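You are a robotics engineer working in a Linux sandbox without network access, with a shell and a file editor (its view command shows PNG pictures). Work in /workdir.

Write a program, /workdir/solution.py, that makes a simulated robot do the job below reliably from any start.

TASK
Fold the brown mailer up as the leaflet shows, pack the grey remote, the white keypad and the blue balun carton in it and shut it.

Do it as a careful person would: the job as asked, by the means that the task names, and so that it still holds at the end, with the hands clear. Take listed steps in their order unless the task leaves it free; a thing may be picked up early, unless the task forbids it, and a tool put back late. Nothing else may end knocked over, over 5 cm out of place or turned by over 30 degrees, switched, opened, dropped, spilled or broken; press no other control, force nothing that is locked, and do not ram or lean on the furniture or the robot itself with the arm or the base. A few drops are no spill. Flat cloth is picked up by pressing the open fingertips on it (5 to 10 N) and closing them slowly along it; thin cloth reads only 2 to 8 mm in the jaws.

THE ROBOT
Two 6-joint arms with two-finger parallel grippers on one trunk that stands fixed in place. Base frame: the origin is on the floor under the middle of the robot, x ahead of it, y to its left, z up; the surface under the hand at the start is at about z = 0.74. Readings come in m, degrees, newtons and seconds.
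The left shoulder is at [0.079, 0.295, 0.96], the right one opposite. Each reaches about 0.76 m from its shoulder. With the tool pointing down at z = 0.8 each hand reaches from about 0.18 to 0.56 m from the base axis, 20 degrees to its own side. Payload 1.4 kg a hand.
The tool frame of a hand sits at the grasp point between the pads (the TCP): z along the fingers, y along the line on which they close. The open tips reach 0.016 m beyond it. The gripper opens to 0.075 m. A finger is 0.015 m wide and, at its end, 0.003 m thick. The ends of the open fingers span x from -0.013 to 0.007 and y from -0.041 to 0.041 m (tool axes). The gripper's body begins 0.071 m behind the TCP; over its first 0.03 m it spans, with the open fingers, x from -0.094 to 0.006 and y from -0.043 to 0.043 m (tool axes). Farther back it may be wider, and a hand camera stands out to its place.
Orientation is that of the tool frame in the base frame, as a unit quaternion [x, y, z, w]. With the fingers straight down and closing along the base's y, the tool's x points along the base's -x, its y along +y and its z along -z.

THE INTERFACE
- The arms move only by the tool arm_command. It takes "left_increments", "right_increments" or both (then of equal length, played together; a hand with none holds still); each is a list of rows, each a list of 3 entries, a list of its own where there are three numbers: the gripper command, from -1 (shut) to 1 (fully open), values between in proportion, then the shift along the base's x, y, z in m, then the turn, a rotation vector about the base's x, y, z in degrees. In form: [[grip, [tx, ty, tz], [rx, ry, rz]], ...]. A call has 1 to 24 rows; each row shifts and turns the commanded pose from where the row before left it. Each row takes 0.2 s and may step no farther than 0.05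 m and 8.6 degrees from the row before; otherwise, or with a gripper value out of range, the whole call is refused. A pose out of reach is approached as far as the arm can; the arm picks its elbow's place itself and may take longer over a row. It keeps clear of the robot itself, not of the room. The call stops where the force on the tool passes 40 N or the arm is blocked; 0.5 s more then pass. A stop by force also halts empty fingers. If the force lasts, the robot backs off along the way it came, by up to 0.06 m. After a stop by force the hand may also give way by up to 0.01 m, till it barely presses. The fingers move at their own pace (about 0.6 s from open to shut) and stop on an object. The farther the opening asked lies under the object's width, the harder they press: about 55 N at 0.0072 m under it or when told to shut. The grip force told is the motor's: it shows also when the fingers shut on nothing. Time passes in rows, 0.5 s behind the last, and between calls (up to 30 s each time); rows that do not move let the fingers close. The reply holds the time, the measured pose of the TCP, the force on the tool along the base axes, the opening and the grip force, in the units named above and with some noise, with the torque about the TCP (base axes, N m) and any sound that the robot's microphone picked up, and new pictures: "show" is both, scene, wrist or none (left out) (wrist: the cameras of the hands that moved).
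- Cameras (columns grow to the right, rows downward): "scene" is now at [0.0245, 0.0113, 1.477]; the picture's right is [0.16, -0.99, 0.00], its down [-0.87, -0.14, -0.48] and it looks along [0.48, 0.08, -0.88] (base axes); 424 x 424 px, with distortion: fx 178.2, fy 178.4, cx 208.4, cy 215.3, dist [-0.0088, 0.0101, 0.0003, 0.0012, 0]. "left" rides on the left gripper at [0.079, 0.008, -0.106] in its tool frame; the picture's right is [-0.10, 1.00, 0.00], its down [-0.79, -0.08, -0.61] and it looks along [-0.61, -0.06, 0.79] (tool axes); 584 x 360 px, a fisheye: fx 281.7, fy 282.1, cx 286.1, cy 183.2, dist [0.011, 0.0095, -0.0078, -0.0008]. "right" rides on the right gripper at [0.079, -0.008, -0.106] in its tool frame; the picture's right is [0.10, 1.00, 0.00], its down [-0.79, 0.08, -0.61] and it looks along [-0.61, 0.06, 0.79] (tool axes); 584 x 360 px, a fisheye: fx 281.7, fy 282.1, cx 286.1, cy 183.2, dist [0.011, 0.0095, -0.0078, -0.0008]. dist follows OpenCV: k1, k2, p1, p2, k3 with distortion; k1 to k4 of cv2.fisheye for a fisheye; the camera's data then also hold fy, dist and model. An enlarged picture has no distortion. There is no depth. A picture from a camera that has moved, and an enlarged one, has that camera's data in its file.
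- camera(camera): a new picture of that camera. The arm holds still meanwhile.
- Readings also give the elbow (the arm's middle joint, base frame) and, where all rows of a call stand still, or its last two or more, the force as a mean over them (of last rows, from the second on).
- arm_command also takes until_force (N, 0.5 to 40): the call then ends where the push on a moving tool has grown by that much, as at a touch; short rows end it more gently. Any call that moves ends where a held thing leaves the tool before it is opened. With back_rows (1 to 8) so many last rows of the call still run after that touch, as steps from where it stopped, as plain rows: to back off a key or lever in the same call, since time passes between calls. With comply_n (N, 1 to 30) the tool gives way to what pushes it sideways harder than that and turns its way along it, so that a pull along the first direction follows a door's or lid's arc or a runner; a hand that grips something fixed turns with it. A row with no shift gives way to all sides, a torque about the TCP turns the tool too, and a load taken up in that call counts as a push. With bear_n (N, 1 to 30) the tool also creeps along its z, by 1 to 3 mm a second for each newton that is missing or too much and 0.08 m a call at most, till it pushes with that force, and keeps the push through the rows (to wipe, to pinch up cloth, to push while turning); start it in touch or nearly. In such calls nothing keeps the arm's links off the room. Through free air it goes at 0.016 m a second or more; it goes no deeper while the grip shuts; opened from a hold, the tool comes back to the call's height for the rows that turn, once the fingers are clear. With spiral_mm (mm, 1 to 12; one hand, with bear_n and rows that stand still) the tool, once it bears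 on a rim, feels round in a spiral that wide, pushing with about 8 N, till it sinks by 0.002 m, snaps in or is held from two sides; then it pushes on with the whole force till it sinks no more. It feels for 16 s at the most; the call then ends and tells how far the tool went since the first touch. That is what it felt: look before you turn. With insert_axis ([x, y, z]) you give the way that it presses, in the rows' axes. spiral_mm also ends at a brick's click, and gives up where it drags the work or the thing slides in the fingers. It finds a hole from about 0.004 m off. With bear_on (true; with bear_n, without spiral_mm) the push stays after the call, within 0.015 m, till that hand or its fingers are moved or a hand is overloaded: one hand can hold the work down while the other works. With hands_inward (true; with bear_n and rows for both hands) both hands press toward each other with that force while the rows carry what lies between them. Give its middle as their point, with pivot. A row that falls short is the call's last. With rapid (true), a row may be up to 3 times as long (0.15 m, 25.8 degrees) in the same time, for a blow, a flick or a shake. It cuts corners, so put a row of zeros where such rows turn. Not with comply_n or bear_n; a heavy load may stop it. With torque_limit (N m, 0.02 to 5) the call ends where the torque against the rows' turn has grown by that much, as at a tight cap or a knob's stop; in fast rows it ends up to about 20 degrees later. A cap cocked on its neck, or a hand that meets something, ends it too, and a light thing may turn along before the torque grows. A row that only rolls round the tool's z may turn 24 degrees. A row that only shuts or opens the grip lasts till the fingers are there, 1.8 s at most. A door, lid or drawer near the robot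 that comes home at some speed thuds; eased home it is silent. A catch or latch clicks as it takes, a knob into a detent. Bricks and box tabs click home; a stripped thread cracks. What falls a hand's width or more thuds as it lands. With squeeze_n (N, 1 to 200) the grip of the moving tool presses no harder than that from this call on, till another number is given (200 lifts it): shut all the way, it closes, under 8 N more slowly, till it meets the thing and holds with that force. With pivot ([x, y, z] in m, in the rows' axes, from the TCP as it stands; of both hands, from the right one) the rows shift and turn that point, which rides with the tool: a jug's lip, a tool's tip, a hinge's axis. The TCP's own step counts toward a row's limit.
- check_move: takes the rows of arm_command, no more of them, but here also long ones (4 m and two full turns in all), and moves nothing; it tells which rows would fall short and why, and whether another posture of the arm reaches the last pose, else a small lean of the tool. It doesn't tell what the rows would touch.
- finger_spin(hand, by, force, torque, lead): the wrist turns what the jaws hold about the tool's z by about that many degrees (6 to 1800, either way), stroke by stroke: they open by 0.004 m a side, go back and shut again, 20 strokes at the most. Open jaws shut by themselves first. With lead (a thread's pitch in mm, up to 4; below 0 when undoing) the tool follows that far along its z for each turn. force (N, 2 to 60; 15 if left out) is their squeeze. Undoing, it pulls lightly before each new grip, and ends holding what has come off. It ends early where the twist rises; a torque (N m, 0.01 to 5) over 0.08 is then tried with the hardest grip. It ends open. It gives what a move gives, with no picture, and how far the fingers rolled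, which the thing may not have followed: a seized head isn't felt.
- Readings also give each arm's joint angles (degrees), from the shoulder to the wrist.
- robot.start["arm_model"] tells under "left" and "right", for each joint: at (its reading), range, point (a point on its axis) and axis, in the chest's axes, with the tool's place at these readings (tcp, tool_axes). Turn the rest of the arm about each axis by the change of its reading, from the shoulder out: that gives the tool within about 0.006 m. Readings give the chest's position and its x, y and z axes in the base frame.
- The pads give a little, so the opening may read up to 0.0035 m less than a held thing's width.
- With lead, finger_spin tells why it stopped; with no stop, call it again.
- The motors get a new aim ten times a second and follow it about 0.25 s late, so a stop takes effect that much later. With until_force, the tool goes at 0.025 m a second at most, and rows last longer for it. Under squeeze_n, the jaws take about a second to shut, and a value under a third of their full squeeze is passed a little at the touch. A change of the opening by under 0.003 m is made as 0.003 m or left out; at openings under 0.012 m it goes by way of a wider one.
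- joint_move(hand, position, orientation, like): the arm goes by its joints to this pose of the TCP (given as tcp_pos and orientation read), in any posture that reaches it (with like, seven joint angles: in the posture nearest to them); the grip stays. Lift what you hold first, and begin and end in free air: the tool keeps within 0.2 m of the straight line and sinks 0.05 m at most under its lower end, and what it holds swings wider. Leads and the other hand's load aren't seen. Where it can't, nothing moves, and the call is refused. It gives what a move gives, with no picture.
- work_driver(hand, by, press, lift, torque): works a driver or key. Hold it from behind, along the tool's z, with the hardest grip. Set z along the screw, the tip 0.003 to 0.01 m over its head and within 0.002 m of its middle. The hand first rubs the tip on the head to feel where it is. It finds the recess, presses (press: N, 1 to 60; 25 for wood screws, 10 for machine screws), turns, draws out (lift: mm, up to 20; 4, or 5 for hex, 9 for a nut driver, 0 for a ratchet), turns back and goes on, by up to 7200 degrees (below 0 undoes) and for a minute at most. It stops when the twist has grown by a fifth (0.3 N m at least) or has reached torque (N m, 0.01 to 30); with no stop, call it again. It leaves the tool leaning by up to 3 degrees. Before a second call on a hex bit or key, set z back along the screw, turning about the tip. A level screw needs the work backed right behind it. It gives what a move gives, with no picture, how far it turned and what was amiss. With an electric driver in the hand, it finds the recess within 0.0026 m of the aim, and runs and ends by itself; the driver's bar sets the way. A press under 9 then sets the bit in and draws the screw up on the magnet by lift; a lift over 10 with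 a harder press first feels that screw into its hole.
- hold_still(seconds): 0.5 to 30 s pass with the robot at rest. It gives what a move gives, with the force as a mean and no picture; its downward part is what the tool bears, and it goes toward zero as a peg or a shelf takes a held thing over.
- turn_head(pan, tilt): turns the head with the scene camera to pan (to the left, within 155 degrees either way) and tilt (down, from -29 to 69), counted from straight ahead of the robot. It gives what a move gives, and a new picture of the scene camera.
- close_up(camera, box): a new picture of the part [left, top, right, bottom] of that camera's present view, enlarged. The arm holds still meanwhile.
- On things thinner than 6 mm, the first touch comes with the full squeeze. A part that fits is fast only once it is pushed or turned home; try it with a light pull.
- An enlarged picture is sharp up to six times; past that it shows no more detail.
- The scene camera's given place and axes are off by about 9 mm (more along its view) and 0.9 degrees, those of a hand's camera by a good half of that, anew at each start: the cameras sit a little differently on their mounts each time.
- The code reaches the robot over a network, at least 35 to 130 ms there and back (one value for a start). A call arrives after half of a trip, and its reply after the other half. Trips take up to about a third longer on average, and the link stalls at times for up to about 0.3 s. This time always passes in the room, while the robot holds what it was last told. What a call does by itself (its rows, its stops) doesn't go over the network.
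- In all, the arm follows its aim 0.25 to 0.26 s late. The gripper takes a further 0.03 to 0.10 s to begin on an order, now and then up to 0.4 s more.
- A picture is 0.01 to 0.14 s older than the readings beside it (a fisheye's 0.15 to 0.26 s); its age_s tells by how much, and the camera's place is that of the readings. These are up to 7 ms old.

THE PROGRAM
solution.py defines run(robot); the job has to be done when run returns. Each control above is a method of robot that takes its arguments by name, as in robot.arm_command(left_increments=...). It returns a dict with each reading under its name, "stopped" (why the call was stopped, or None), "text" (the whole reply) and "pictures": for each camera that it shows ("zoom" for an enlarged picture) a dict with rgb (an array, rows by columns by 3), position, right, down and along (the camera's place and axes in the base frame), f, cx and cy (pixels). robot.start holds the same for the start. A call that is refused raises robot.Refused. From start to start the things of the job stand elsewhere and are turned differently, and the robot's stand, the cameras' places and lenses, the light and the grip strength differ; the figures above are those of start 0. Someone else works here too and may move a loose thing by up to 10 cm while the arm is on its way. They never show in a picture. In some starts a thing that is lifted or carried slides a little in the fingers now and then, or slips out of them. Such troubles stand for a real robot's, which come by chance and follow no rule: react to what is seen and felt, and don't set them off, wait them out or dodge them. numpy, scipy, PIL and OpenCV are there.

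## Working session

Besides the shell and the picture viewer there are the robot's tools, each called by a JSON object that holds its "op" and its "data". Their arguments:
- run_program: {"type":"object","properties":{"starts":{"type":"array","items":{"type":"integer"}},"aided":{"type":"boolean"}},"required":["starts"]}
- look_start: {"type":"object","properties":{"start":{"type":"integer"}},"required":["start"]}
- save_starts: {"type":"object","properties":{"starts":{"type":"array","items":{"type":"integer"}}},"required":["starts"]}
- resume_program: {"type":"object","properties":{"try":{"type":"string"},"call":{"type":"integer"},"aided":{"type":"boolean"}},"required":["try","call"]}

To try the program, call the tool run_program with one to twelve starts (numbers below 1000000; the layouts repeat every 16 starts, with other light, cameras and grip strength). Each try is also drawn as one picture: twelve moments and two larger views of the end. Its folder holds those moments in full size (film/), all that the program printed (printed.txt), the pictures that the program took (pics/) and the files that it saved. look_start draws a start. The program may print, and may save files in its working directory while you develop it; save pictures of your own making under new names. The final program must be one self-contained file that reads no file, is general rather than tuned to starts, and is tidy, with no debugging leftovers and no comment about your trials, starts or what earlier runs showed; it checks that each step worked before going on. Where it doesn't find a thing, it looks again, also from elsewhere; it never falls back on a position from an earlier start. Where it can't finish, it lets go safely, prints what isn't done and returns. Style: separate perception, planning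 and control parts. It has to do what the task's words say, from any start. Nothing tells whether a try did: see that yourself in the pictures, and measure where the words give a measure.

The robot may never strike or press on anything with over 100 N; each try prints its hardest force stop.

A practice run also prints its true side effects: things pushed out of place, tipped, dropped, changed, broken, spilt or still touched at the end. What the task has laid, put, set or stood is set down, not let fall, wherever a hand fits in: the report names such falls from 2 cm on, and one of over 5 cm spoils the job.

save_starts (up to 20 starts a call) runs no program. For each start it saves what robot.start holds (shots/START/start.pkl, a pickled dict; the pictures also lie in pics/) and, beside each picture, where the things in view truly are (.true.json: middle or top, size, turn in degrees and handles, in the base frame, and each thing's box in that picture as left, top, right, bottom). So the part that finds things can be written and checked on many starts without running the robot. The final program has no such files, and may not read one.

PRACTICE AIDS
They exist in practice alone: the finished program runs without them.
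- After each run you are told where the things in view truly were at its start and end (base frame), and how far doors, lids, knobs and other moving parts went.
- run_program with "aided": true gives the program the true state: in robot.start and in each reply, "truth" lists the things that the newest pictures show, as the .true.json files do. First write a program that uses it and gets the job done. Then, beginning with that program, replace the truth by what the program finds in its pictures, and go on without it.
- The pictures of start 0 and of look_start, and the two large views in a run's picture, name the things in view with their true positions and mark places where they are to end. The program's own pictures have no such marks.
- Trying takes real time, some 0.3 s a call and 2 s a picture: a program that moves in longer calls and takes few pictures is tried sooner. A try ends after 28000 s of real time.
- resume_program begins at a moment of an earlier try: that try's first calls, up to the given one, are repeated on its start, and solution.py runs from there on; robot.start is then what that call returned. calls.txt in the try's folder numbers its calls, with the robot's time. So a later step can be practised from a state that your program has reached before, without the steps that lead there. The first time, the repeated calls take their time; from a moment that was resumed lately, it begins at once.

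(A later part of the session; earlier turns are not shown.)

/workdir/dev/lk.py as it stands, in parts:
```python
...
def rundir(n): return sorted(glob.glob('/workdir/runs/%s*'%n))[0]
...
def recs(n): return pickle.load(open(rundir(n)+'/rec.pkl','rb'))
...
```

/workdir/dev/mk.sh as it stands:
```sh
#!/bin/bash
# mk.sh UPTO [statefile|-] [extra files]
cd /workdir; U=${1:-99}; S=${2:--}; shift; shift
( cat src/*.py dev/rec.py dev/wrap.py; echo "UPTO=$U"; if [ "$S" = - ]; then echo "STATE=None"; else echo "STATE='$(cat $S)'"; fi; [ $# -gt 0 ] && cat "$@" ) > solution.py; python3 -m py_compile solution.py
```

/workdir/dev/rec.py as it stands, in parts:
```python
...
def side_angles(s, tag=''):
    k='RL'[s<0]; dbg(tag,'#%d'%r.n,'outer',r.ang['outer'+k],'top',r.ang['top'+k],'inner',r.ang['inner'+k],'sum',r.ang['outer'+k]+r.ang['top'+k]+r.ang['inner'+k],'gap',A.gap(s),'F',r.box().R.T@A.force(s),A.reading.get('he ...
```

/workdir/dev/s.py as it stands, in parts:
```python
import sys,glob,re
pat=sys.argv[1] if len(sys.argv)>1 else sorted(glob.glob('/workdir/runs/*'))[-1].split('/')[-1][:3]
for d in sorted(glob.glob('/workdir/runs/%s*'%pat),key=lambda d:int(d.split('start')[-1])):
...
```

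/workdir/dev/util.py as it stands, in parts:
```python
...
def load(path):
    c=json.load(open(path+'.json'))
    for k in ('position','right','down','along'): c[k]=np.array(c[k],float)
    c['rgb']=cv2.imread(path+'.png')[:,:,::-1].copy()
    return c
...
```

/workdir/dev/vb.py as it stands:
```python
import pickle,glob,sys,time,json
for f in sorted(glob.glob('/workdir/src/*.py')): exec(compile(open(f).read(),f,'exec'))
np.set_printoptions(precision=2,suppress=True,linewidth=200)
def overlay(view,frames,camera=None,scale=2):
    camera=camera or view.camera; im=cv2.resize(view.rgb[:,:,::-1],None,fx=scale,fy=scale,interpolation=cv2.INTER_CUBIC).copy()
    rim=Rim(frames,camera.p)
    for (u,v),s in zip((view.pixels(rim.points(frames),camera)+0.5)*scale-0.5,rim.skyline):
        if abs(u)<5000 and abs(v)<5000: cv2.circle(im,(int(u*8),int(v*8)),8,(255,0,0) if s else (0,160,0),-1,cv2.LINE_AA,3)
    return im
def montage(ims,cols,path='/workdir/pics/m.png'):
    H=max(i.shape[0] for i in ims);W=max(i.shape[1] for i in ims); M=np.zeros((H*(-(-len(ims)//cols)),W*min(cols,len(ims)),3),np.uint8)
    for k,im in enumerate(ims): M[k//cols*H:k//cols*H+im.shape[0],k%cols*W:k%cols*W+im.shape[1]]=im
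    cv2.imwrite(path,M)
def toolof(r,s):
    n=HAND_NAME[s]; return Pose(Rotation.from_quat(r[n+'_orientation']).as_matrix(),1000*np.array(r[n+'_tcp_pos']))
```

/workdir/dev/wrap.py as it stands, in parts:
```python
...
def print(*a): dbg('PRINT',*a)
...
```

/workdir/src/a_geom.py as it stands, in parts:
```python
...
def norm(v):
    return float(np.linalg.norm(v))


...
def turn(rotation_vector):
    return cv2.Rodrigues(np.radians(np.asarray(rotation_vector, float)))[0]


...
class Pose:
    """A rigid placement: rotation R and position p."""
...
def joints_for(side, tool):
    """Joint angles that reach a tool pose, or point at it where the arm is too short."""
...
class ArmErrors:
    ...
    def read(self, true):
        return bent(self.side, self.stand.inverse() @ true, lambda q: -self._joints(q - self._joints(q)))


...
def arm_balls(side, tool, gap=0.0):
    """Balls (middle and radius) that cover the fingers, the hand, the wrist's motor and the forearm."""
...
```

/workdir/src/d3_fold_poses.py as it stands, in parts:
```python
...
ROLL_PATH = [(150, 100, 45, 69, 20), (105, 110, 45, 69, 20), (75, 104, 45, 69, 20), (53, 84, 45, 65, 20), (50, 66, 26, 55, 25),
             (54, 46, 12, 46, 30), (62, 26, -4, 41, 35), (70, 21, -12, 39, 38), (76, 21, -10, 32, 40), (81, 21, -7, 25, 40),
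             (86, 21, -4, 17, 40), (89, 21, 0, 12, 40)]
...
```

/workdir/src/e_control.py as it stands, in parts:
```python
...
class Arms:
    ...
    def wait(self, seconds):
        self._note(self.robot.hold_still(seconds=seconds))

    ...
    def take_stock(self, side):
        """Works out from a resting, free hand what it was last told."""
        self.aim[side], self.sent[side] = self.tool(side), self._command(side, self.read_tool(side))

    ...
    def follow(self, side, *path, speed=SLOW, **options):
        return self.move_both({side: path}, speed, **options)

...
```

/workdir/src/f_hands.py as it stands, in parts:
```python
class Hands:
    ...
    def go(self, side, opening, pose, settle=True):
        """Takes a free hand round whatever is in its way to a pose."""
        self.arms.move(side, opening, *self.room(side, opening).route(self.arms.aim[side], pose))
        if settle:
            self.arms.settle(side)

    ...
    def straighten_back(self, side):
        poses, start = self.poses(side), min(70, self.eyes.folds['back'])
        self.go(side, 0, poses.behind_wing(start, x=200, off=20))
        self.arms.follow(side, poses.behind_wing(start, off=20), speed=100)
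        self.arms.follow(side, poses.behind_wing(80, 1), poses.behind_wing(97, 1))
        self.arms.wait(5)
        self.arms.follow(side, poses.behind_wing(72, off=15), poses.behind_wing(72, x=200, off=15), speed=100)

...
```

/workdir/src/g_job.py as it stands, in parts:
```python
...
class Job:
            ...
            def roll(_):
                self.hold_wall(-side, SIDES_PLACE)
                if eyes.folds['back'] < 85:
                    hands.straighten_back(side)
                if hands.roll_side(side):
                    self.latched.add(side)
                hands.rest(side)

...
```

View /workdir/pics/m.png

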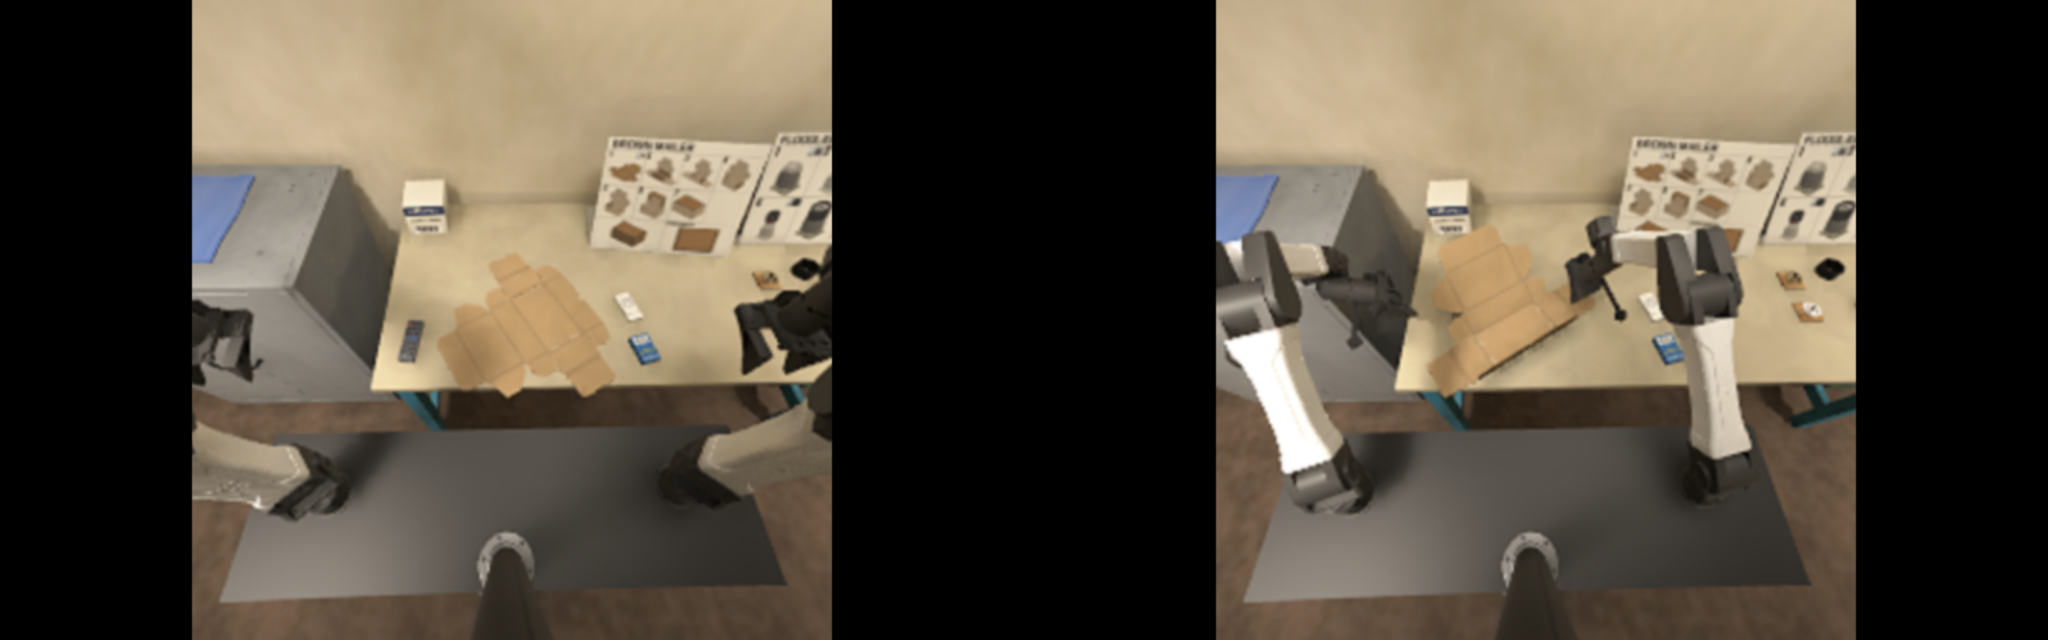

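```bash
cd /workdir; cat > /tmp/t.py <<'EOF'
exec(open('/workdir/dev/lk.py').read().split("if __name__")[0])
rs=recs('102_start92')
for c in rs:
    if c['n'] in (258,259,271,284,298):
        r=c['r']; 
        T=Pose(Rotation.from_quat(r['left_orientation']).as_matrix(),1000*np.array(r['left_tcp_pos']))
        print(c['n'],T.p.round(),joints_for(-1,T).round(),np.round(1000*np.array(r['left_elbow'])),r['left_ft_force']); print(arm_balls(-1,T)[-6:-3].round().tolist())
import json
j=json.load(open('/workdir/runs/102_start92/pics/001_scene.json')); print({k:v for k,v in j.items()})
im=cv2.imread('/workdir/runs/102_start92/pics/001_scene.png'); z=cv2.imread('/workdir/runs/102_start92/pics/003_zoom.png'); print(z.shape)
cv2.imwrite('/workdir/pics/m.png',z)
print(json.load(open('/workdir/runs/102_start92/pics/003_zoom.json')))
EOF
python3 /tmp/t.py
```

```text
Traceback (most recent call last):
  File "/tmp/t.py", line 6, in <module>
    T=Pose(Rotation.from_quat(r['left_orientation']).as_matrix(),1000*np.array(r['left_tcp_pos']))
                              ~^^^^^^^^^^^^^^^^^^^^
KeyError: 'left_orientation'
```

View /workdir/pics/m.png

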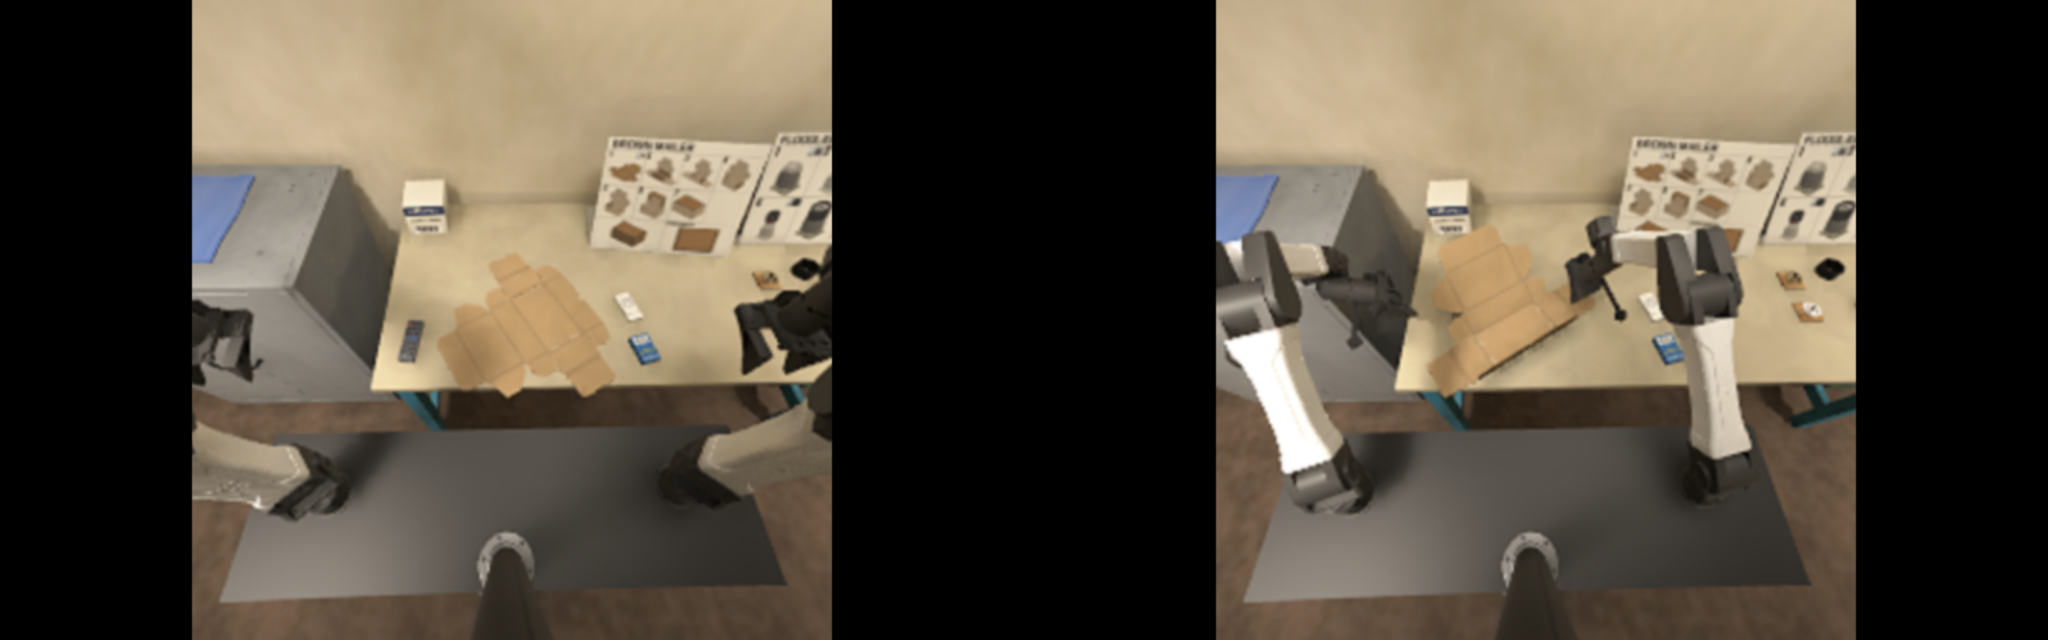

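```bash
cd /workdir; sed -i 's/(258,259,271,284,298)/(259,271,284,298)/' /tmp/t.py; python3 /tmp/t.py
```

```text
259 [454. 279. 822.] [-17.  51.  86.  51.  35.  -9.] [ 276.  364. 1126.] [5.5, 1.2, -2.6]
[[513.0, 435.0, 910.0, 40.0], [479.0, 425.0, 989.0, 42.0], [428.0, 410.0, 1023.0, 42.0]]
271 [450. 286. 820.] [-17.  50.  87.  50.  37. -10.] [ 271.  365. 1131.] [1.2, -1.4, -1.9]
[[508.0, 438.0, 915.0, 40.0], [473.0, 427.0, 994.0, 42.0], [423.0, 412.0, 1028.0, 42.0]]
284 [447. 286. 821.] [-17.  50.  86.  53.  38. -10.] [ 273.  365. 1129.] [1.3, -1.4, -3.1]
[[509.0, 437.0, 915.0, 40.0], [477.0, 427.0, 995.0, 42.0], [426.0, 412.0, 1028.0, 42.0]]
298 [458. 280. 821.] [-17.  52.  84.  51.  35. -10.] [ 278.  365. 1124.] [1.2, -1.1, -0.2]
[[516.0, 436.0, 910.0, 40.0], [482.0, 426.0, 989.0, 42.0], [431.0, 410.0, 1023.0, 42.0]]
{'position': [0.027, 0.0, 1.4784], 'right': [0.0004, -1.0, 0.0], 'down': [-0.8664, -0.0003, -0.4994], 'along': [0.4994, 0.0002, -0.8664], 'f': 213.1, 'cx': 208.4, 'cy': 215.3, 'fy': 213.3, 'dist': [-0.0088, 0.0101, 0.0003, 0.0012, 0], 'model': 'radial', 'age_s': 0.027}
(424, 424, 3)
{'position': [0.027, 0.0, 1.4784], 'right': [0.0005, -1.0, 0.0], 'down': [-0.8664, -0.0004, -0.4994], 'along': [0.4994, 0.0002, -0.8664], 'f': 278.5, 'cx': 194.7, 'cy': 229.4, 'age_s': 0.042}
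```

View /workdir/pics/m.png

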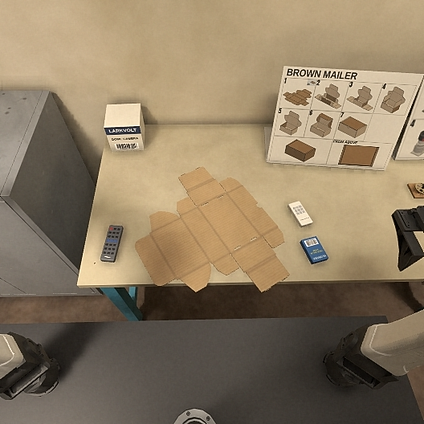

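```bash
cd /workdir; cat > /tmp/t.py <<'EOF'
exec(open('/workdir/dev/lk.py').read().split("if __name__")[0])
import json,os
best={}
for d in sorted(glob.glob('/workdir/runs/*')):
    s=int(d.split('start')[-1])
    f=d+'/pics/001_scene.json'
    if os.path.exists(f) and int(d.split('/')[-1][:3])>80: best[s%16]=d
ims=[]
for l in sorted(best):
    d=best[l]; j=json.load(open(d+'/pics/001_scene.json')); im=cv2.imread(d+'/pics/001_scene.png')
    R=np.column_stack([j['right'],j['down'],j['along']]); p=1000*np.array(j['position'])
    def pr(P):
        c=(np.array(P,float)-p)@R; return (int(2*(j['cx']+j['f']*c[0]/c[2])),int(2*(j['cy']+j['f']*c[1]/c[2])))
    im=cv2.resize(im,None,fx=2,fy=2)
    for y in (450,500,550,600):
        cv2.line(im,pr((460,y,900)),pr((900,y,900)),(0,0,255) if y==500 else (0,255,0),1)
    cv2.line(im,pr((300,315,740)),pr((900,315,740)),(255,0,0),1)
    im=im[160:560,:380].copy(); cv2.putText(im,'%d %s'%(l,d.split('/')[-1]),(5,20),0,0.6,(0,0,0),2); ims.append(cv2.resize(im,None,fx=0.8,fy=0.8))
montage(ims,6)
EOF
python3 /tmp/t.py
```

```text
(no output)
```

View /workdir/pics/m.png

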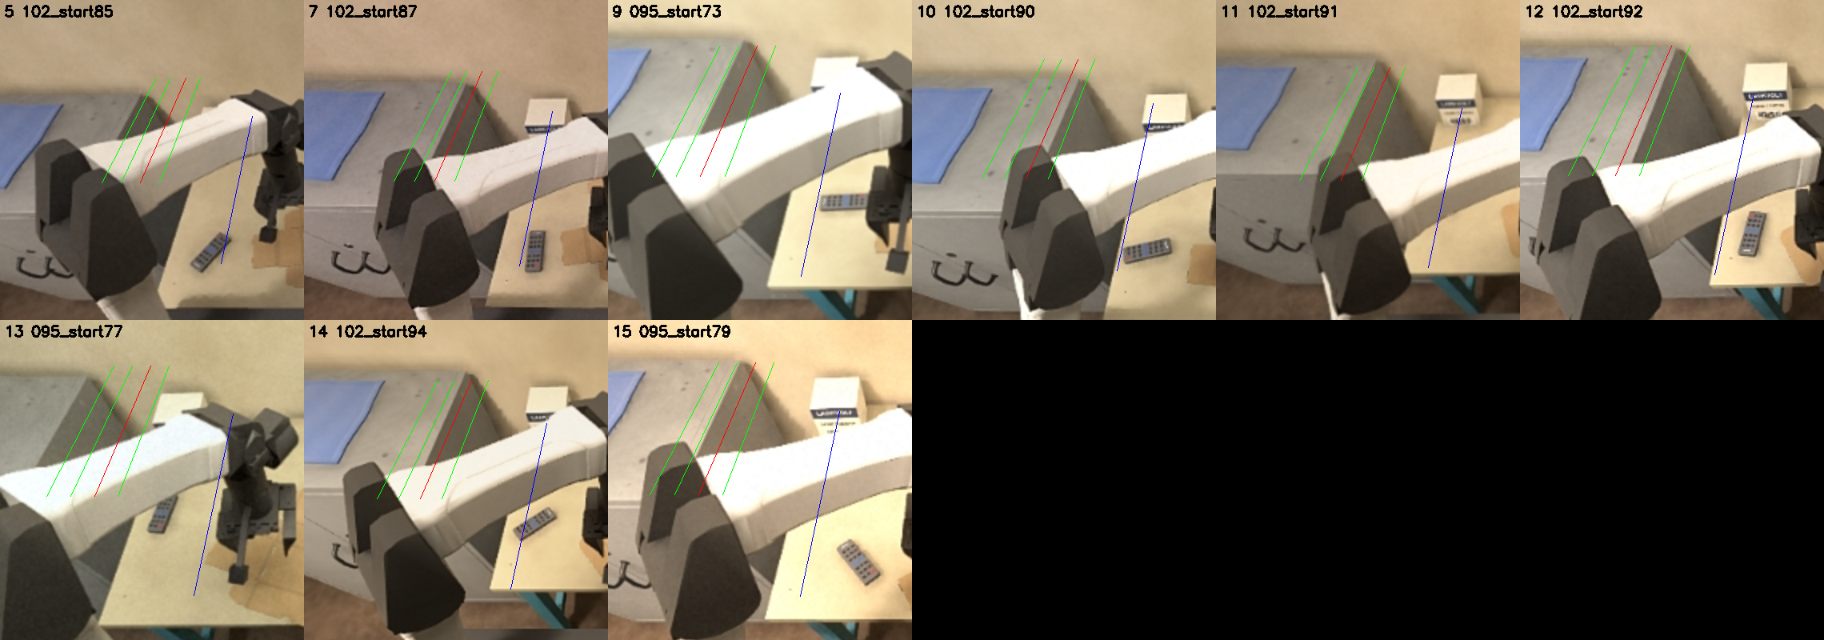

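```bash
cd /workdir; cat > dev/cab.py <<'EOF'
exec(open('/workdir/dev/lk.py').read().split("if __name__")[0])
import re
run_=sys.argv[1]; Y=float(sys.argv[2]); rs=recs(run_)
spans=[(int(a),int(b),n) for n,a,b in re.findall(r'> (\w+)[^#\n]*#(\d+)-(\d+)',open(rundir(run_)+'/log.txt').read())]
out={}; T=None
for c in rs:
    r=c['r']
    if 'left_orientation' not in r: continue
    T1=Pose(Rotation.from_quat(r['left_orientation']).as_matrix(),1000*np.array(r['left_tcp_pos']))
    Ts=[T1]; rows=c['kw'].get('left_increments')
    if rows and T is not None:
        P=T
        for _,t,w in rows: P=Pose(turn(w)@P.R,P.p+1000*np.array(t)); Ts.append(P)
    T=T1
    for P in Ts:
        b=arm_balls(-1,P); d=np.linalg.norm(np.maximum(np.column_stack([450-b[:,0],Y-b[:,1],b[:,2]-900]),0),axis=1)-b[:,3]
        n=next((n for a,e,n in spans if a<c['n']<=e),'other')
        if d.min()<out.get(n,(999,))[0]: out[n]=(round(d.min()),c['n'],int(d.argmin()-len(d)))
print(sorted([(v,k) for k,v in out.items() if v[0]<80]))
EOF
python3 dev/cab.py 102_start94 480; python3 dev/cab.py 102_start90 480;  python3 dev/cab.py 102_start92 480; python3 dev/cab.py 102_start85 480; grep -n "FINGER_BALLS =\|PALM_BALLS =" -A3 src/a_geom.py
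```

```text
[((-10, 285, -6), 'fold_back'), ((32, 356, -6), 'raise_side'), ((39, 374, -8), 'roll_side'), ((51, 269, -6), 'raise_back'), ((60, 363, -6), 'other')]
[((13, 266, -6), 'fold_back'), ((40, 331, -6), 'raise_side'), ((62, 415, -6), 'roll_side'), ((65, 343, -6), 'other'), ((68, 245, -6), 'raise_back')]
[((-6, 298, -6), 'fold_back'), ((26, 299, -6), 'withdraw'), ((55, 242, -6), 'raise_back')]
[((-8, 200, -6), 'fold_back'), ((28, 282, -6), 'raise_side'), ((48, 182, -6), 'raise_back'), ((54, 305, -6), 'roll_side'), ((55, 292, -6), 'other')]
197:FINGER_BALLS = np.array([(0, 2, 8, 9), (-10, 4, -12, 15), (-8, 8, -38, 16), (-38, 6, -42, 16), (-70, 6, -60, 16)], float)
198:PALM_BALLS = np.array([(x, y, -80, 17) for x in (-80, -45, -10) for y in (-35, 35)]
199-                      + [(-45, 0, -105, 33), (35, 0, -125, 14), (82, 0, -120, 28), (-44, 0, -166, 42)], float)
200-
201-
```

```bash
cd /workdir; sed -n '/back folded/,/left wall locked/p' runs/102_start90/log.txt | cut -c1-160 | grep -v "^  STOP"; cat dev/tr.py; sed -n '/def free_table/,$p' src/c3_table.py
```

```text
-- the back folded #232
> press 1 floor, clear of the lid #232-238 t368 
  look #239  (449,14,-57) q0.93 err 1,-0,-0.5 back=18/17
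> raise_back #239-249 t395 
  look #251  (451,14,-58) q0.90 err 1,0,-0.3 back=47/46
-- the back folded #251
> press 1 side flap #251-260 t413 
  look #261  (450,14,-59) q0.91 err 1,-0,-0.8 back=48/45
> fold_back #261-270 t441 
  look #272  (450,13,-59) q0.98 err 2,0,-0.5 front=71/72 back=83/84
-- the right back ear folded #274
> pinch_wall -1 #274-282 t461 
> shift_mailer -1 (400,-10,-90) #282-283 t462 
  look #284  (405,-11,-90) q0.98 err 2,2,-0.6 back=80/80
> fold_ear 1 back #284-293 t489 
  look #295  (404,-12,-90) q0.98 err 2,2,-0.5 back=73/73 bearR=92/88
-- the right front ear folded #295
> fold_ear 1 front #295-301 t516 
  look #303  (405,-11,-90) q0.98 err 2,2,-1.0 back=74/74 fearR=90/89
-- the left back ear folded #303
  look #307  (404,-11,-90) q0.98 err 2,1,-0.9 front=71/72? back=76/76?
> pinch_wall 1 #307-312 t538 
> shift_mailer 1 (400,-10,-90) #312-313 t539 
  look #314  (406,-12,-90) q0.97 err 2,1,-1.0 back=76/76
> fold_ear -1 back #314-320 t562 
  look #322  (404,-11,-90) q0.98 err 2,2,-0.3 back=75/75 bearL=86/86
-- the left front ear folded #322
> fold_ear -1 front #322-328 t589 
  look #330  (407,-12,-91) q0.97 err 2,1,-0.7 back=75/75 fearL=92/92
-- the left outer folded #330
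> raise_side -1 #330-342 t618 
  look #344  (404,-19,-92) q0.98 err 2,2,-0.4 back=76/75 outerL=44/45
-- the left wall locked #344
exec(open('/workdir/dev/lk.py').read().split("if __name__")[0])
np.set_printoptions(precision=0,suppress=True,linewidth=200)
def trace(run_,side,a,b,frame='floor',jaw=1,keys=()):
    ks=sorted(int(f.split('_')[-1][:-4]) for f in glob.glob(rundir(run_)+'/state_*.b64')); k,job,G,*_=state(run_,max([k for k in ks if k<=a and k>0] or [ks[-1]]))
    L=[L for L in looks(run_) if L['n']<=a]; P,f=(Pose(*L[-1]['out'][:2]),L[-1]['out'][2]) if L else (job.eyes.place,job.eyes.folds)
    for c in recs(run_):
        if a<=c['n']<=b and 'left_tcp_pos' in c['r']:
            rd=c['r']; n=HAND_NAME[side]; T=job.arms.errors[side].true(toolof(rd,side)); g=1000*rd[n+'_finger_gap']; po=Poses(side,P,f)
            t=c['box']; bx='' if not t else 'box %.0f %.0f %.0f'%(1000*t['centre'][0],1000*t['centre'][1],t['yaw'])+(' tilt%d'%t['tilt'] if t['tilt']>1 else '')
            print(c['n'],c['name'][:4],po.where(T,jaw*g/2,panel_frames(P,f)[frame]),'gap%.0f'%g,'F',P.R.T@rd[n+'_ft_force']*(side,1,1),' '.join('%s%s%.0f'%(k,'=' if k in c['fresh'] else '?',c['ang'].get(k,np.nan)) for k in keys),bx,(rd['stopped'] or '')[11:45],rd.get('heard',''))
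if __name__=='__main__' and sys.argv[0].endswith('tr.py'):
    a=sys.argv; trace(a[1],int(a[2]),int(a[3]),int(a[4]),a[5],int(a[6]),a[7:])
def free_table(view, items):
    """The table's plan and the cells of its top that hold nothing but the mailer and the items (name: place)."""
    plan = table_plan(view, 0)
    free = ((plan.yellowness > -0.055) | (plan.green > 250) & (plan.yellowness > -0.09)) & (plan.light > -0.8)
    for item, place in items.items():
        local = np.abs(place.inverse()(np.dstack([plan.xy, np.full(free.shape, TABLE_Z)]))[..., :2])
        free |= (local < np.array(ITEMS[item]) / 2 + 18).all(-1) & (plan.backdrop(plan.light) > -0.6)
    free = cv2.morphologyEx(cv2.medianBlur(free.astype(np.uint8), 3), cv2.MORPH_OPEN, plan.disc(12))
    _, labels, sizes, _ = cv2.connectedComponentsWithStats(free)
    return plan, labels == 1 + sizes[1:, cv2.CC_STAT_AREA].argmax()
```

```bash
cd /workdir; K="front back outerL topL innerL bearL fearL"; python3 dev/tr.py 102_start90 -1 344 385 floor 1 $K | cut -c1-170 | awk 'NR<11 || NR>11' | grep -v hold; echo; grep -n "roll_side -1\|straighten_back -1" runs/102_start{85,87,91,94}/log.txt | cut -c1-90
```

```text
345 arm_ [204. 126. 122.] gap0 F [ 0. -7. -1.] front=90 back=75 outerL?45 topL=0 innerL=5 bearL=86 fearL=92 box 406 -15 -92  
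347 arm_ [200. 119. 118.] gap0 F [ 2.  9. -1.] front=90 back=75 outerL?45 topL=0 innerL=5 bearL=86 fearL=92 box 406 -15 -92  
349 arm_ [199. 121. 120.] gap0 F [ 0. -0. -2.] front=90 back=75 outerL?45 topL=0 innerL=5 bearL=86 fearL=92 box 406 -15 -92  
350 arm_ [118. 118. 123.] gap0 F [ 0. -6.  0.] front=90 back=75 outerL?45 topL=0 innerL=5 bearL=86 fearL=92 box 406 -15 -92  
351 arm_ [119.  45. 135.] gap0 F [-0.  7. -1.] front=90 back=92 outerL=45 topL=0 innerL=5 bearL=88 fearL=92 box 406 -15 -91  
353 arm_ [198. 112. 126.] gap0 F [-2. -8.  0.] front=90 back=84 outerL?45 topL=0 innerL=5 bearL?88 fearL=92 box 406 -14 -91  
354 arm_ [231. -19.  82.] gap69 F [-0.  0.  2.] front=90 back=84 outerL=45 topL=0 innerL=5 bearL?88 fearL=92 box 406 -14 -91  
356 arm_ [237. -10.  81.] gap69 F [-2. -3.  2.] front=90 back=84 outerL=45 topL=0 innerL=5 bearL?88 fearL=92 box 406 -14 -91  
358 arm_ [151. -13. 101.] gap69 F [ 2.  5. -2.] front=90 back=84 outerL=61 topL=2 innerL=6 bearL=86 fearL=92 box 406 -14 -91  
359 arm_ [106. -12. 109.] gap69 F [ 1.  2. -3.] front=90 back=84 outerL=84 topL=6 innerL=7 bearL=88 fearL=92 box 406 -14 -91  
360 arm_ [ 78. -12. 104.] gap69 F [ 3. -2.  4.] front=90 back=84 outerL=90 topL=23 innerL=14 bearL=90 fearL=92 box 406 -14 -91  
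361 arm_ [ 54. -12.  85.] gap65 F [ 6. -3.  7.] front=90 back=84 outerL=90 topL=57 innerL=18 bearL=91 fearL=92 box 406 -14 -91  
362 arm_ [ 50. -10.  66.] gap55 F [ 2. -1. -0.] front=90 back=84 outerL=90 topL=84 innerL=17 bearL=90 fearL=92 box 407 -15 -91  
363 arm_ [54. -4. 45.] gap46 F [ 5. -6.  4.] front=90 back=84 outerL=90 topL=90 innerL=36 bearL=90 fearL=92 box 407 -15 -92  
364 arm_ [62.  8. 25.] gap39 F [ 4. -5.  1.] front=90 back=84 outerL=90 topL=92 innerL=57 bearL=90 fearL=92 box 408 -15 -92  
365 arm_ [68. 13. 19.] gap39 F [ 4. -5.  2.] front=89 back=85 outerL=90 topL=93 innerL=65 bearL=90 fearL=92 box 408 -15 -92  
366 arm_ [77. 19. 21.] gap32 F [-4.  3. -2.] front=89 back=84 outerL=89 topL=85 innerL=80 bearL=89 fearL=89 box 409 -15 -92  
367 arm_ [81. 20. 22.] gap23 F [-3.  3. -2.] front=89 back=84 outerL=90 topL=76 innerL=94 bearL=90 fearL=90 box 410 -15 -92  
368 arm_ [87. 21. 23.] gap17 F [ 1. -3. -0.] front=89 back=84 outerL=90 topL=70 innerL=108 bearL=90 fearL=90 box 410 -15 -92 row 1 (left hand): the held thing  
369 arm_ [90. 20. 24.] gap12 F [-3.  4. -4.] front=89 back=84 outerL=90 topL=70 innerL=108 bearL=90 fearL=90 box 410 -14 -92  
370 arm_ [92. 20. 24.] gap8 F [ 1. -1.  0.] front=89 back=84 outerL=90 topL=69 innerL=111 bearL=90 fearL=90 box 410 -15 -92  
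372 arm_ [93. 24. 23.] gap16 F [-4.  1.  0.] front=88 back=83 outerL=90 topL=70 innerL=106 bearL=90 fearL=90 box 412 -11 -91  
373 arm_ [92. 28. 20.] gap16 F [-2. -4. 11.] front=88 back=83 outerL=90 topL=70 innerL=106 bearL=90 fearL=90 box 414 -13 -91  
374 arm_ [92. 28. 19.] gap16 F [ 2. -8. 23.] front=88 back=83 outerL=90 topL=70 innerL=106 bearL=90 fearL=90 box 414 -13 -91  
375 arm_ [93. 28. 18.] gap16 F [-1. -8. 27.] front=88 back=83 outerL=90 topL=70 innerL=106 bearL=90 fearL=90 box 414 -13 -91  
376 arm_ [94. 26. 14.] gap16 F [ 1. -7. 27.] front=88 back=83 outerL=90 topL=70 innerL=106 bearL=90 fearL=90 box 415 -13 -91  
378 arm_ [91. 21. 24.] gap12 F [ 0.  1. -5.] front=89 back=83 outerL=90 topL=69 innerL=108 bearL=90 fearL=90 box 409 -11 -91  
379 arm_ [94. 20. 24.] gap8 F [-1.  6. -5.] front=89 back=83 outerL=90 topL=69 innerL=111 bearL=90 fearL=90 box 409 -11 -91  
381 arm_ [93. 22. 23.] gap17 F [-4.  2. -1.] front=89 back=83 outerL=90 topL=71 innerL=105 bearL=89 fearL=90 box 409 -10 -91  
382 arm_ [92. 27. 20.] gap17 F [-1. -3. 10.] front=88 back=83 outerL=90 topL=70 innerL=105 bearL=90 fearL=90 box 412 -12 -91  
383 arm_ [93. 27. 19.] gap17 F [  1. -10.  27.] front=88 back=83 outerL=90 topL=71 innerL=105 bearL=90 fearL=90 box 413 -12 -91  
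384 arm_ [93. 27. 17.] gap17 F [ 0. -8. 28.] front=88 back=83 outerL=90 topL=71 innerL=105 bearL=90 fearL=90 box 413 -12 -91  
385 arm_ [95. 23. 12.] gap17 F [ 0. -6. 29.] front=88 back=83 outerL=90 topL=71 innerL=105 bearL=90 fearL=90 box 413 -12 -91  

runs/102_start85/log.txt:72:> straighten_back -1 #293-302 t582 
runs/102_start85/log.txt:75:> roll_side -1 #302-328 t622 True
runs/102_start87/log.txt:74:> straighten_back -1 #294-303 t562 
runs/102_start87/log.txt:78:> roll_side -1 #303-331 t604 True
runs/102_start91/log.txt:84:> straighten_back -1 #368-376 t708 
runs/102_start91/log.txt:86:> roll_side -1 #376-400 t745 True
runs/102_start94/log.txt:84:> straighten_back -1 #364-373 t692 
runs/102_start94/log.txt:87:> roll_side -1 #373-399 t732 True
```

```bash
cd /workdir; K="front back outerL topL innerL"; python3 dev/tr.py 102_start87 -1 301 330 floor 1 $K | cut -c1-170 | grep -v hold | sed -n '1p;8,30p'; echo;  python3 dev/tr.py 102_start91 -1 375 400 floor 1 $K | cut -c1-170 | grep -v hold | sed -n '1p;8,30p'; sed -n 1,83p src/b_model.py | grep -n "top\|inner\|outer\|ear" | cut -c1-200
```

```text
301 arm_ [122.  45. 132.] gap0 F [-0.  7. -0.] front=89 back=91 outerL=46 topL=0 innerL=0 box 409 -10 -91  
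311 arm_ [ 75. -14. 101.] gap69 F [ 4. -2.  3.] front=89 back=86 outerL=90 topL=28 innerL=12 box 409 -9 -91  
312 arm_ [ 53. -14.  84.] gap65 F [ 6. -5.  6.] front=89 back=86 outerL=90 topL=64 innerL=11 box 409 -9 -91  
313 arm_ [ 48. -10.  65.] gap56 F [ 1. -2. -2.] front=89 back=86 outerL=90 topL=91 innerL=8 box 410 -10 -91  
314 arm_ [53. -4. 44.] gap46 F [ 4. -6.  3.] front=89 back=86 outerL=90 topL=98 innerL=28 box 410 -11 -91  
315 arm_ [60.  3. 34.] gap39 F [ 0. -1.  1.] front=89 back=86 outerL=90 topL=98 innerL=43 box 410 -11 -91 row 2 (left hand): the held thing  
316 arm_ [61.  9. 27.] gap39 F [ 3. -5.  2.] front=88 back=86 outerL=90 topL=99 innerL=47 box 412 -10 -91  
317 arm_ [68. 13. 24.] gap40 F [ 1. -2.  2.] front=88 back=86 outerL=89 topL=97 innerL=59 box 412 -11 -91  
318 arm_ [74. 16. 24.] gap30 F [-4. -0.  2.] front=88 back=86 outerL=90 topL=96 innerL=64 box 412 -11 -91  
319 arm_ [78. 20. 25.] gap23 F [-4.  3.  1.] front=88 back=86 outerL=90 topL=84 innerL=83 box 414 -12 -92  
320 arm_ [83. 19. 25.] gap17 F [ 0. -1. -3.] front=88 back=86 outerL=90 topL=71 innerL=104 box 414 -12 -92  
321 arm_ [87. 19. 25.] gap11 F [-0.  0.  0.] front=88 back=86 outerL=90 topL=70 innerL=107 box 414 -12 -91 row 1 (left hand): the held thing  
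322 arm_ [90. 19. 24.] gap9 F [-2. -0.  0.] front=88 back=86 outerL=90 topL=70 innerL=110 box 414 -11 -91  
324 arm_ [94. 22. 21.] gap16 F [-2. -1.  4.] front=87 back=85 outerL=90 topL=75 innerL=105 box 416 -8 -91  
325 arm_ [92. 27. 19.] gap16 F [-1. -3. 10.] front=87 back=88 outerL=90 topL=80 innerL=100 box 419 -11 -91  click, click
326 arm_ [93. 27. 17.] gap16 F [-1. -4. 15.] front=87 back=88 outerL=90 topL=89 innerL=92 box 419 -11 -91  
327 arm_ [93. 27. 15.] gap16 F [-3. -7. 23.] front=87 back=88 outerL=90 topL=91 innerL=89 box 419 -11 -91  
328 arm_ [93. 26. 14.] gap16 F [-1. -6. 27.] front=87 back=88 outerL=90 topL=92 innerL=89 box 419 -11 -92  
330 arm_ [83. 28. 33.] gap24 F [-0.  0. -3.] front=87 back=88 outerL=90 topL=92 innerL=88 box 418 -10 -91  

376 arm_ [199. 113. 125.] gap0 F [-2. -8. -1.] front=90 back=85 outerL?45 topL=0 innerL=0 box 397 -16 -91  
384 arm_ [54. -5. 44.] gap45 F [ 4. -6.  5.] front=89 back=83 outerL=90 topL=85 innerL=44 box 398 -18 -92  
385 arm_ [60.  7. 26.] gap41 F [ 4. -5.  3.] front=89 back=84 outerL=90 topL=89 innerL=58 box 399 -18 -92  
386 arm_ [69. 12. 22.] gap37 F [ 2. -2.  1.] front=89 back=84 outerL=90 topL=90 innerL=69 box 400 -17 -92  
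387 arm_ [74. 15. 22.] gap32 F [-3.  2. -1.] front=89 back=84 outerL=90 topL=91 innerL=71 box 400 -17 -92  
388 arm_ [78. 17. 23.] gap24 F [-3.  1. -1.] front=89 back=84 outerL=90 topL=80 innerL=87 box 400 -18 -92  
389 arm_ [83. 19. 23.] gap16 F [-3.  1.  0.] front=89 back=84 outerL=90 topL=72 innerL=101 box 401 -18 -92  
390 arm_ [87. 18. 23.] gap12 F [-3.  3.  0.] front=89 back=84 outerL=90 topL=70 innerL=107 box 401 -18 -92  
391 arm_ [90. 18. 23.] gap9 F [ 2. -4. -1.] front=88 back=84 outerL=90 topL=72 innerL=108 box 402 -17 -92  
393 arm_ [94. 20. 21.] gap16 F [-4.  2. -0.] front=88 back=84 outerL=90 topL=77 innerL=104 box 402 -14 -91  
394 arm_ [93. 25. 18.] gap16 F [-0. -2.  7.] front=88 back=85 outerL=90 topL=80 innerL=100 box 404 -15 -91  click, click
395 arm_ [94. 25. 16.] gap16 F [ 1. -9. 24.] front=88 back=88 outerL=90 topL=89 innerL=91 box 404 -16 -91  
396 arm_ [94. 25. 15.] gap16 F [ 2. -9. 27.] front=88 back=88 outerL=90 topL=90 innerL=91 box 404 -16 -91  
397 arm_ [94. 23. 11.] gap16 F [ 1. -9. 28.] front=88 back=88 outerL=90 topL=90 innerL=91 box 404 -16 -91  
399 arm_ [81. 27. 33.] gap24 F [-0. -1. -4.] front=88 back=88 outerL=90 topL=90 innerL=89 box 402 -15 -91  
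400 arm_ [ 81. -27.  85.] gap24 F [-2.  4. -2.] front=88 back=88 outerL=90 topL=90 innerL=89 box 402 -15 -91  
35:        'front ear': ('front', 94.8, [(94.8, -121), (121, -120), (146.5, -107), (146.5, -63), (143, -59.5), (94.8, -59.5)]),
36:        'back ear': ('back', 94.8, [(94.8, 59.5), (143, 59.5), (146.5, 63), (146.5, 107), (121, 120), (94.8, 121)]),
38:        'outer': ('floor', 98.3, [(98.3, -57.5), (165.3, -57.5), (165.3, 57.5), (98.3, 57.5)]),
39:        'top': ('outer', 165.3, [(165.3, -53.6), (172.2, -53.6), (172.2, 53.6), (165.3, 53.6)]),
40:        'inner': ('top', 172.2, [(172.2, -53.6), (237, -50.7), (237, 50.7), (172.2, 53.6)])}
```

```bash
cd /workdir; cat > /tmp/x2.py <<'EOF'
def roll2(self, side, gap, lean):
    arms, poses, clicks = self.arms, self.poses(side), self.arms.clicks
    self.go(side, *poses.roll(235, 80, 45, 69, 20))
    for step in ROLL_PATH:
        arms.follow(side, *poses.roll(*step, force=(-2, 0, 0) if step[0] < 60 else None), speed=50)
    for gap,lean in VS:
        arms.follow(side, 0)
        arms.wait(1); side_angles(side,'shut')
        arms.follow(side, *poses.roll(90, 22, 0, gap, 44, (lean, 0, 0))); arms.wait(0.5); side_angles(side,'open %d %d'%(gap,lean))
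        for z, down in ((16, 0), (13, 5), (13, 12), (13, 18)):
            arms.follow(side, poses.roll(90, z, 0, gap, 46, (lean, 0, -down))[1], speed=15); side_angles(side,'  down')
        arms.wait(2)
        if arms.clicks > clicks:
            break
        arms.follow(side, *poses.roll(89, 21, 0, 12, 40))
def body(job):
    h=job.hands; h.straighten_back(-1); roll2(h,-1,0,0)
VS=[(16,5),(16,10),(12,5),(12,9)]
EOF
dev/mk.sh 99 runs/102_start90/state_344.b64 /tmp/x2.py
```

```text
(no output)
```

{"op": "resume_program", "data": {"try": "102_start90", "call": 344, "aided": true}}

```text
start 90: the program ran to its end; ended at 676 s after 34 calls; force stops 0; side effects: spares box front is still touched; spares box left inner is still touched; spares box left roll is still touched; picture: runs/103_start90/film.png
truly, at the start (base frame, m): brown mailer middle [0.315, -0.104, 0.741], turned -94.0 degrees; grey remote middle [0.359, 0.242, 0.748], turned 15.0 degrees; brown mailer inside top [0.319, -0.104, 0.743], turned -94.0 degrees; white keypad middle [0.281, -0.383, 0.748], turned 90.0 degrees; blue balun carton middle [0.497, -0.367, 0.748], turned -113.0 degrees; brown mailer left front ear middle [0.233, 0.021, 0.741], turned to -0.0 degrees (shut 90.0, open 0.0); brown mailer right inner wall middle [0.302, -0.309, 0.741], turned to 0.0 degrees (shut 90.0, open 0.0); brown mailer right wall top middle [0.304, -0.272, 0.741], turned to 0.0 degrees (shut 90.0, open 0.0); brown mailer left outer wall middle [0.323, 0.028, 0.741], turned to -0.0 degrees (shut 90.0, open 0.0); brown mailer right outer wall middle [0.307, -0.236, 0.741], turned to -0.0 degrees (shut 90.0, open 0.0); brown mailer right back ear middle [0.396, -0.229, 0.741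], turned to 0.0 degrees (shut 90.0, open 0.0); brown mailer left wall top middle [0.325, 0.065, 0.741], turned to 0.0 degrees (shut 90.0, open 0.0); brown mailer front wall middle [0.225, -0.098, 0.741], turned to 0.0 degrees (shut 90.0, open 0.0); brown mailer left inner wall middle [0.327, 0.101, 0.741], turned to 0.0 degrees (shut 90.0, open 0.0); brown mailer left back ear middle [0.41, 0.011, 0.741], turned to 0.0 degrees (shut 90.0, open 0.0); brown mailer right front ear middle [0.219, -0.218, 0.741], turned to -0.0 degrees (shut 90.0, open 0.0)
truly, at the end (base frame, m): brown mailer middle [0.413, -0.014, 0.742], turned -92.0 degrees; grey remote middle [0.443, -0.452, 0.748], turned -110.0 degrees; brown mailer inside top [0.417, -0.014, 0.743], turned -92.0 degrees; white keypad middle [0.303, -0.405, 0.748], turned 92.0 degrees; blue balun carton middle [0.497, -0.367, 0.748], turned -113.0 degrees; brown mailer left outer wall middle [0.415, 0.085, 0.775], turned to 89.8 degrees (shut 90.0, open 0.0); brown mailer left inner wall middle [0.415, 0.078, 0.775], turned to 88.3 degrees (shut 90.0, open 0.0); brown mailer left back ear middle [0.448, 0.081, 0.774], turned to 89.5 degrees (shut 90.0, open 0.0); brown mailer front wall middle [0.355, -0.012, 0.775], turned to 88.3 degrees (shut 90.0, open 0.0); brown mailer left wall top middle [0.415, 0.081, 0.808], turned to 92.1 degrees (shut 90.0, open 0.0); brown mailer left front ear middle [0.383, 0.082, 0.774], turned to 89.5 degrees (shut 90.0, open 0.0); brown mailer right front ear middle [0.378, -0.108, 0.775], turned to 88.4 degrees (shut 90.0, open 0.0); brown mailer left lid wing middle [0.474, 0.097, 0.863], turned to 5.2 degrees (shut 90.0, open 0.0); brown mailer back wall middle [0.47, -0.015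, 0.775], turned to 88.0 degrees (shut 90.0, open 0.0); brown mailer right back ear middle [0.443, -0.11, 0.775], turned to 88.2 degrees (shut 90.0, open 0.0); brown mailer right outer wall middle [0.409, -0.146, 0.742], turned to 0.4 degrees (shut 90.0, open 0.0)
truly, parts that move: brown mailer left front ear turns from 90 (shut) to 0 (open) degrees: -0 at the start, -0.3 to 154.2 on the way, 89.5 at the end; brown mailer right inner wall turns from 90 (shut) to 0 (open) degrees: 0 at the start, 0 to 0.9 on the way, 0.4 at the end; brown mailer right wall top turns from 90 (shut) to 0 (open) degrees: 0 at the start, -0.8 to 0 on the way, -0.2 at the end; brown mailer left outer wall turns from 90 (shut) to 0 (open) degrees: -0 at the start, -0 to 90.4 on the way, 89.8 at the end; brown mailer right outer wall turns from 90 (shut) to 0 (open) degrees: -0 at the start, -0.1 to 6 on the way, 0.4 at the end; brown mailer right back ear turns from 90 (shut) to 0 (open) degrees: 0 at the start, -16.2 to 148.7 on the way, 88.2 at the end; brown mailer left wall top turns from 90 (shut) to 0 (open) degrees: 0 at the start, -2.4 to 93.1 on the way, 92.1 at the end; brown mailer front wall turns from 90 (shut) to 0 (open) degrees: 0 at the start, 0 to 133.5 on the way, 88.3 at the end
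```

```bash
cd /workdir; cat $(ls -d runs/* | tail -1)/log.txt | cut -c1-150
```

```text
> straighten_back -1 #344-353 t639 
  STOP 369 stopped in row 1 (left hand): the held thing left the tool; the commanded pose is now the 
shut #371 outer 89.8 top 79.5 inner 100.9 sum 270.2 gap 8.4 F [-0.1 -0.5 -0.1] 
  NOTE 372 heard : click, click
open 16 5 #373 outer 89.7 top 80.9 inner 99.4 sum 270.0 gap 15.8 F [3.2 0.4 1.6] 
  down #374 outer 89.8 top 81.8 inner 98.5 sum 270.1 gap 15.8 F [ 0.9 -3.6 11.1] 
  down #375 outer 89.9 top 91.5 inner 88.9 sum 270.3 gap 15.5 F [-0.3 -6.8 22.2] 
  down #376 outer 90.2 top 91.8 inner 88.6 sum 270.6 gap 15.5 F [ -1.2 -10.2  27.4] 
  down #377 outer 90.0 top 91.9 inner 88.5 sum 270.4 gap 15.8 F [ 0.8 -7.4 28.4] 
```

```bash
cd /workdir; cat > /tmp/x2.py <<'EOF'
def body(job):
    h=job.hands; side=-1; arms=job.arms; arms.wait(0.5); arms.take_stock(side); arms.opening[side]=12
    poses, clicks = h.poses(side), arms.clicks
    arms.follow(side, 0)
    arms.wait(1); side_angles(side,'shut')
    arms.follow(side, *poses.roll(90, 22, 0, 16, 44, (5, 0, 0)))
    arms.follow(side, poses.roll(90, 16, 0, 16, 46, (5, 0, 0))[1], speed=15)
    for push in (18,22,26):
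        for down in (5, 12, push):
            arms.follow(side, poses.roll(90, 13, 0, 16, 46, (5, 0, -down))[1], speed=15); side_angles(side,'  down')
        arms.wait(2)
        if arms.clicks > clicks:
            break
        arms.follow(side, poses.roll(90, 13, 0, 16, 46, (5, 0, -4))[1], speed=15);arms.wait(.5); side_angles(side,'light')
        arms.follow(side, 0); arms.wait(1); side_angles(side,'shut'); arms.follow(side, 16); arms.wait(.5); side_angles(side,'open')
EOF
dev/mk.sh 99 runs/102_start90/state_344.b64 /tmp/x2.py
```

```text
(no output)
```

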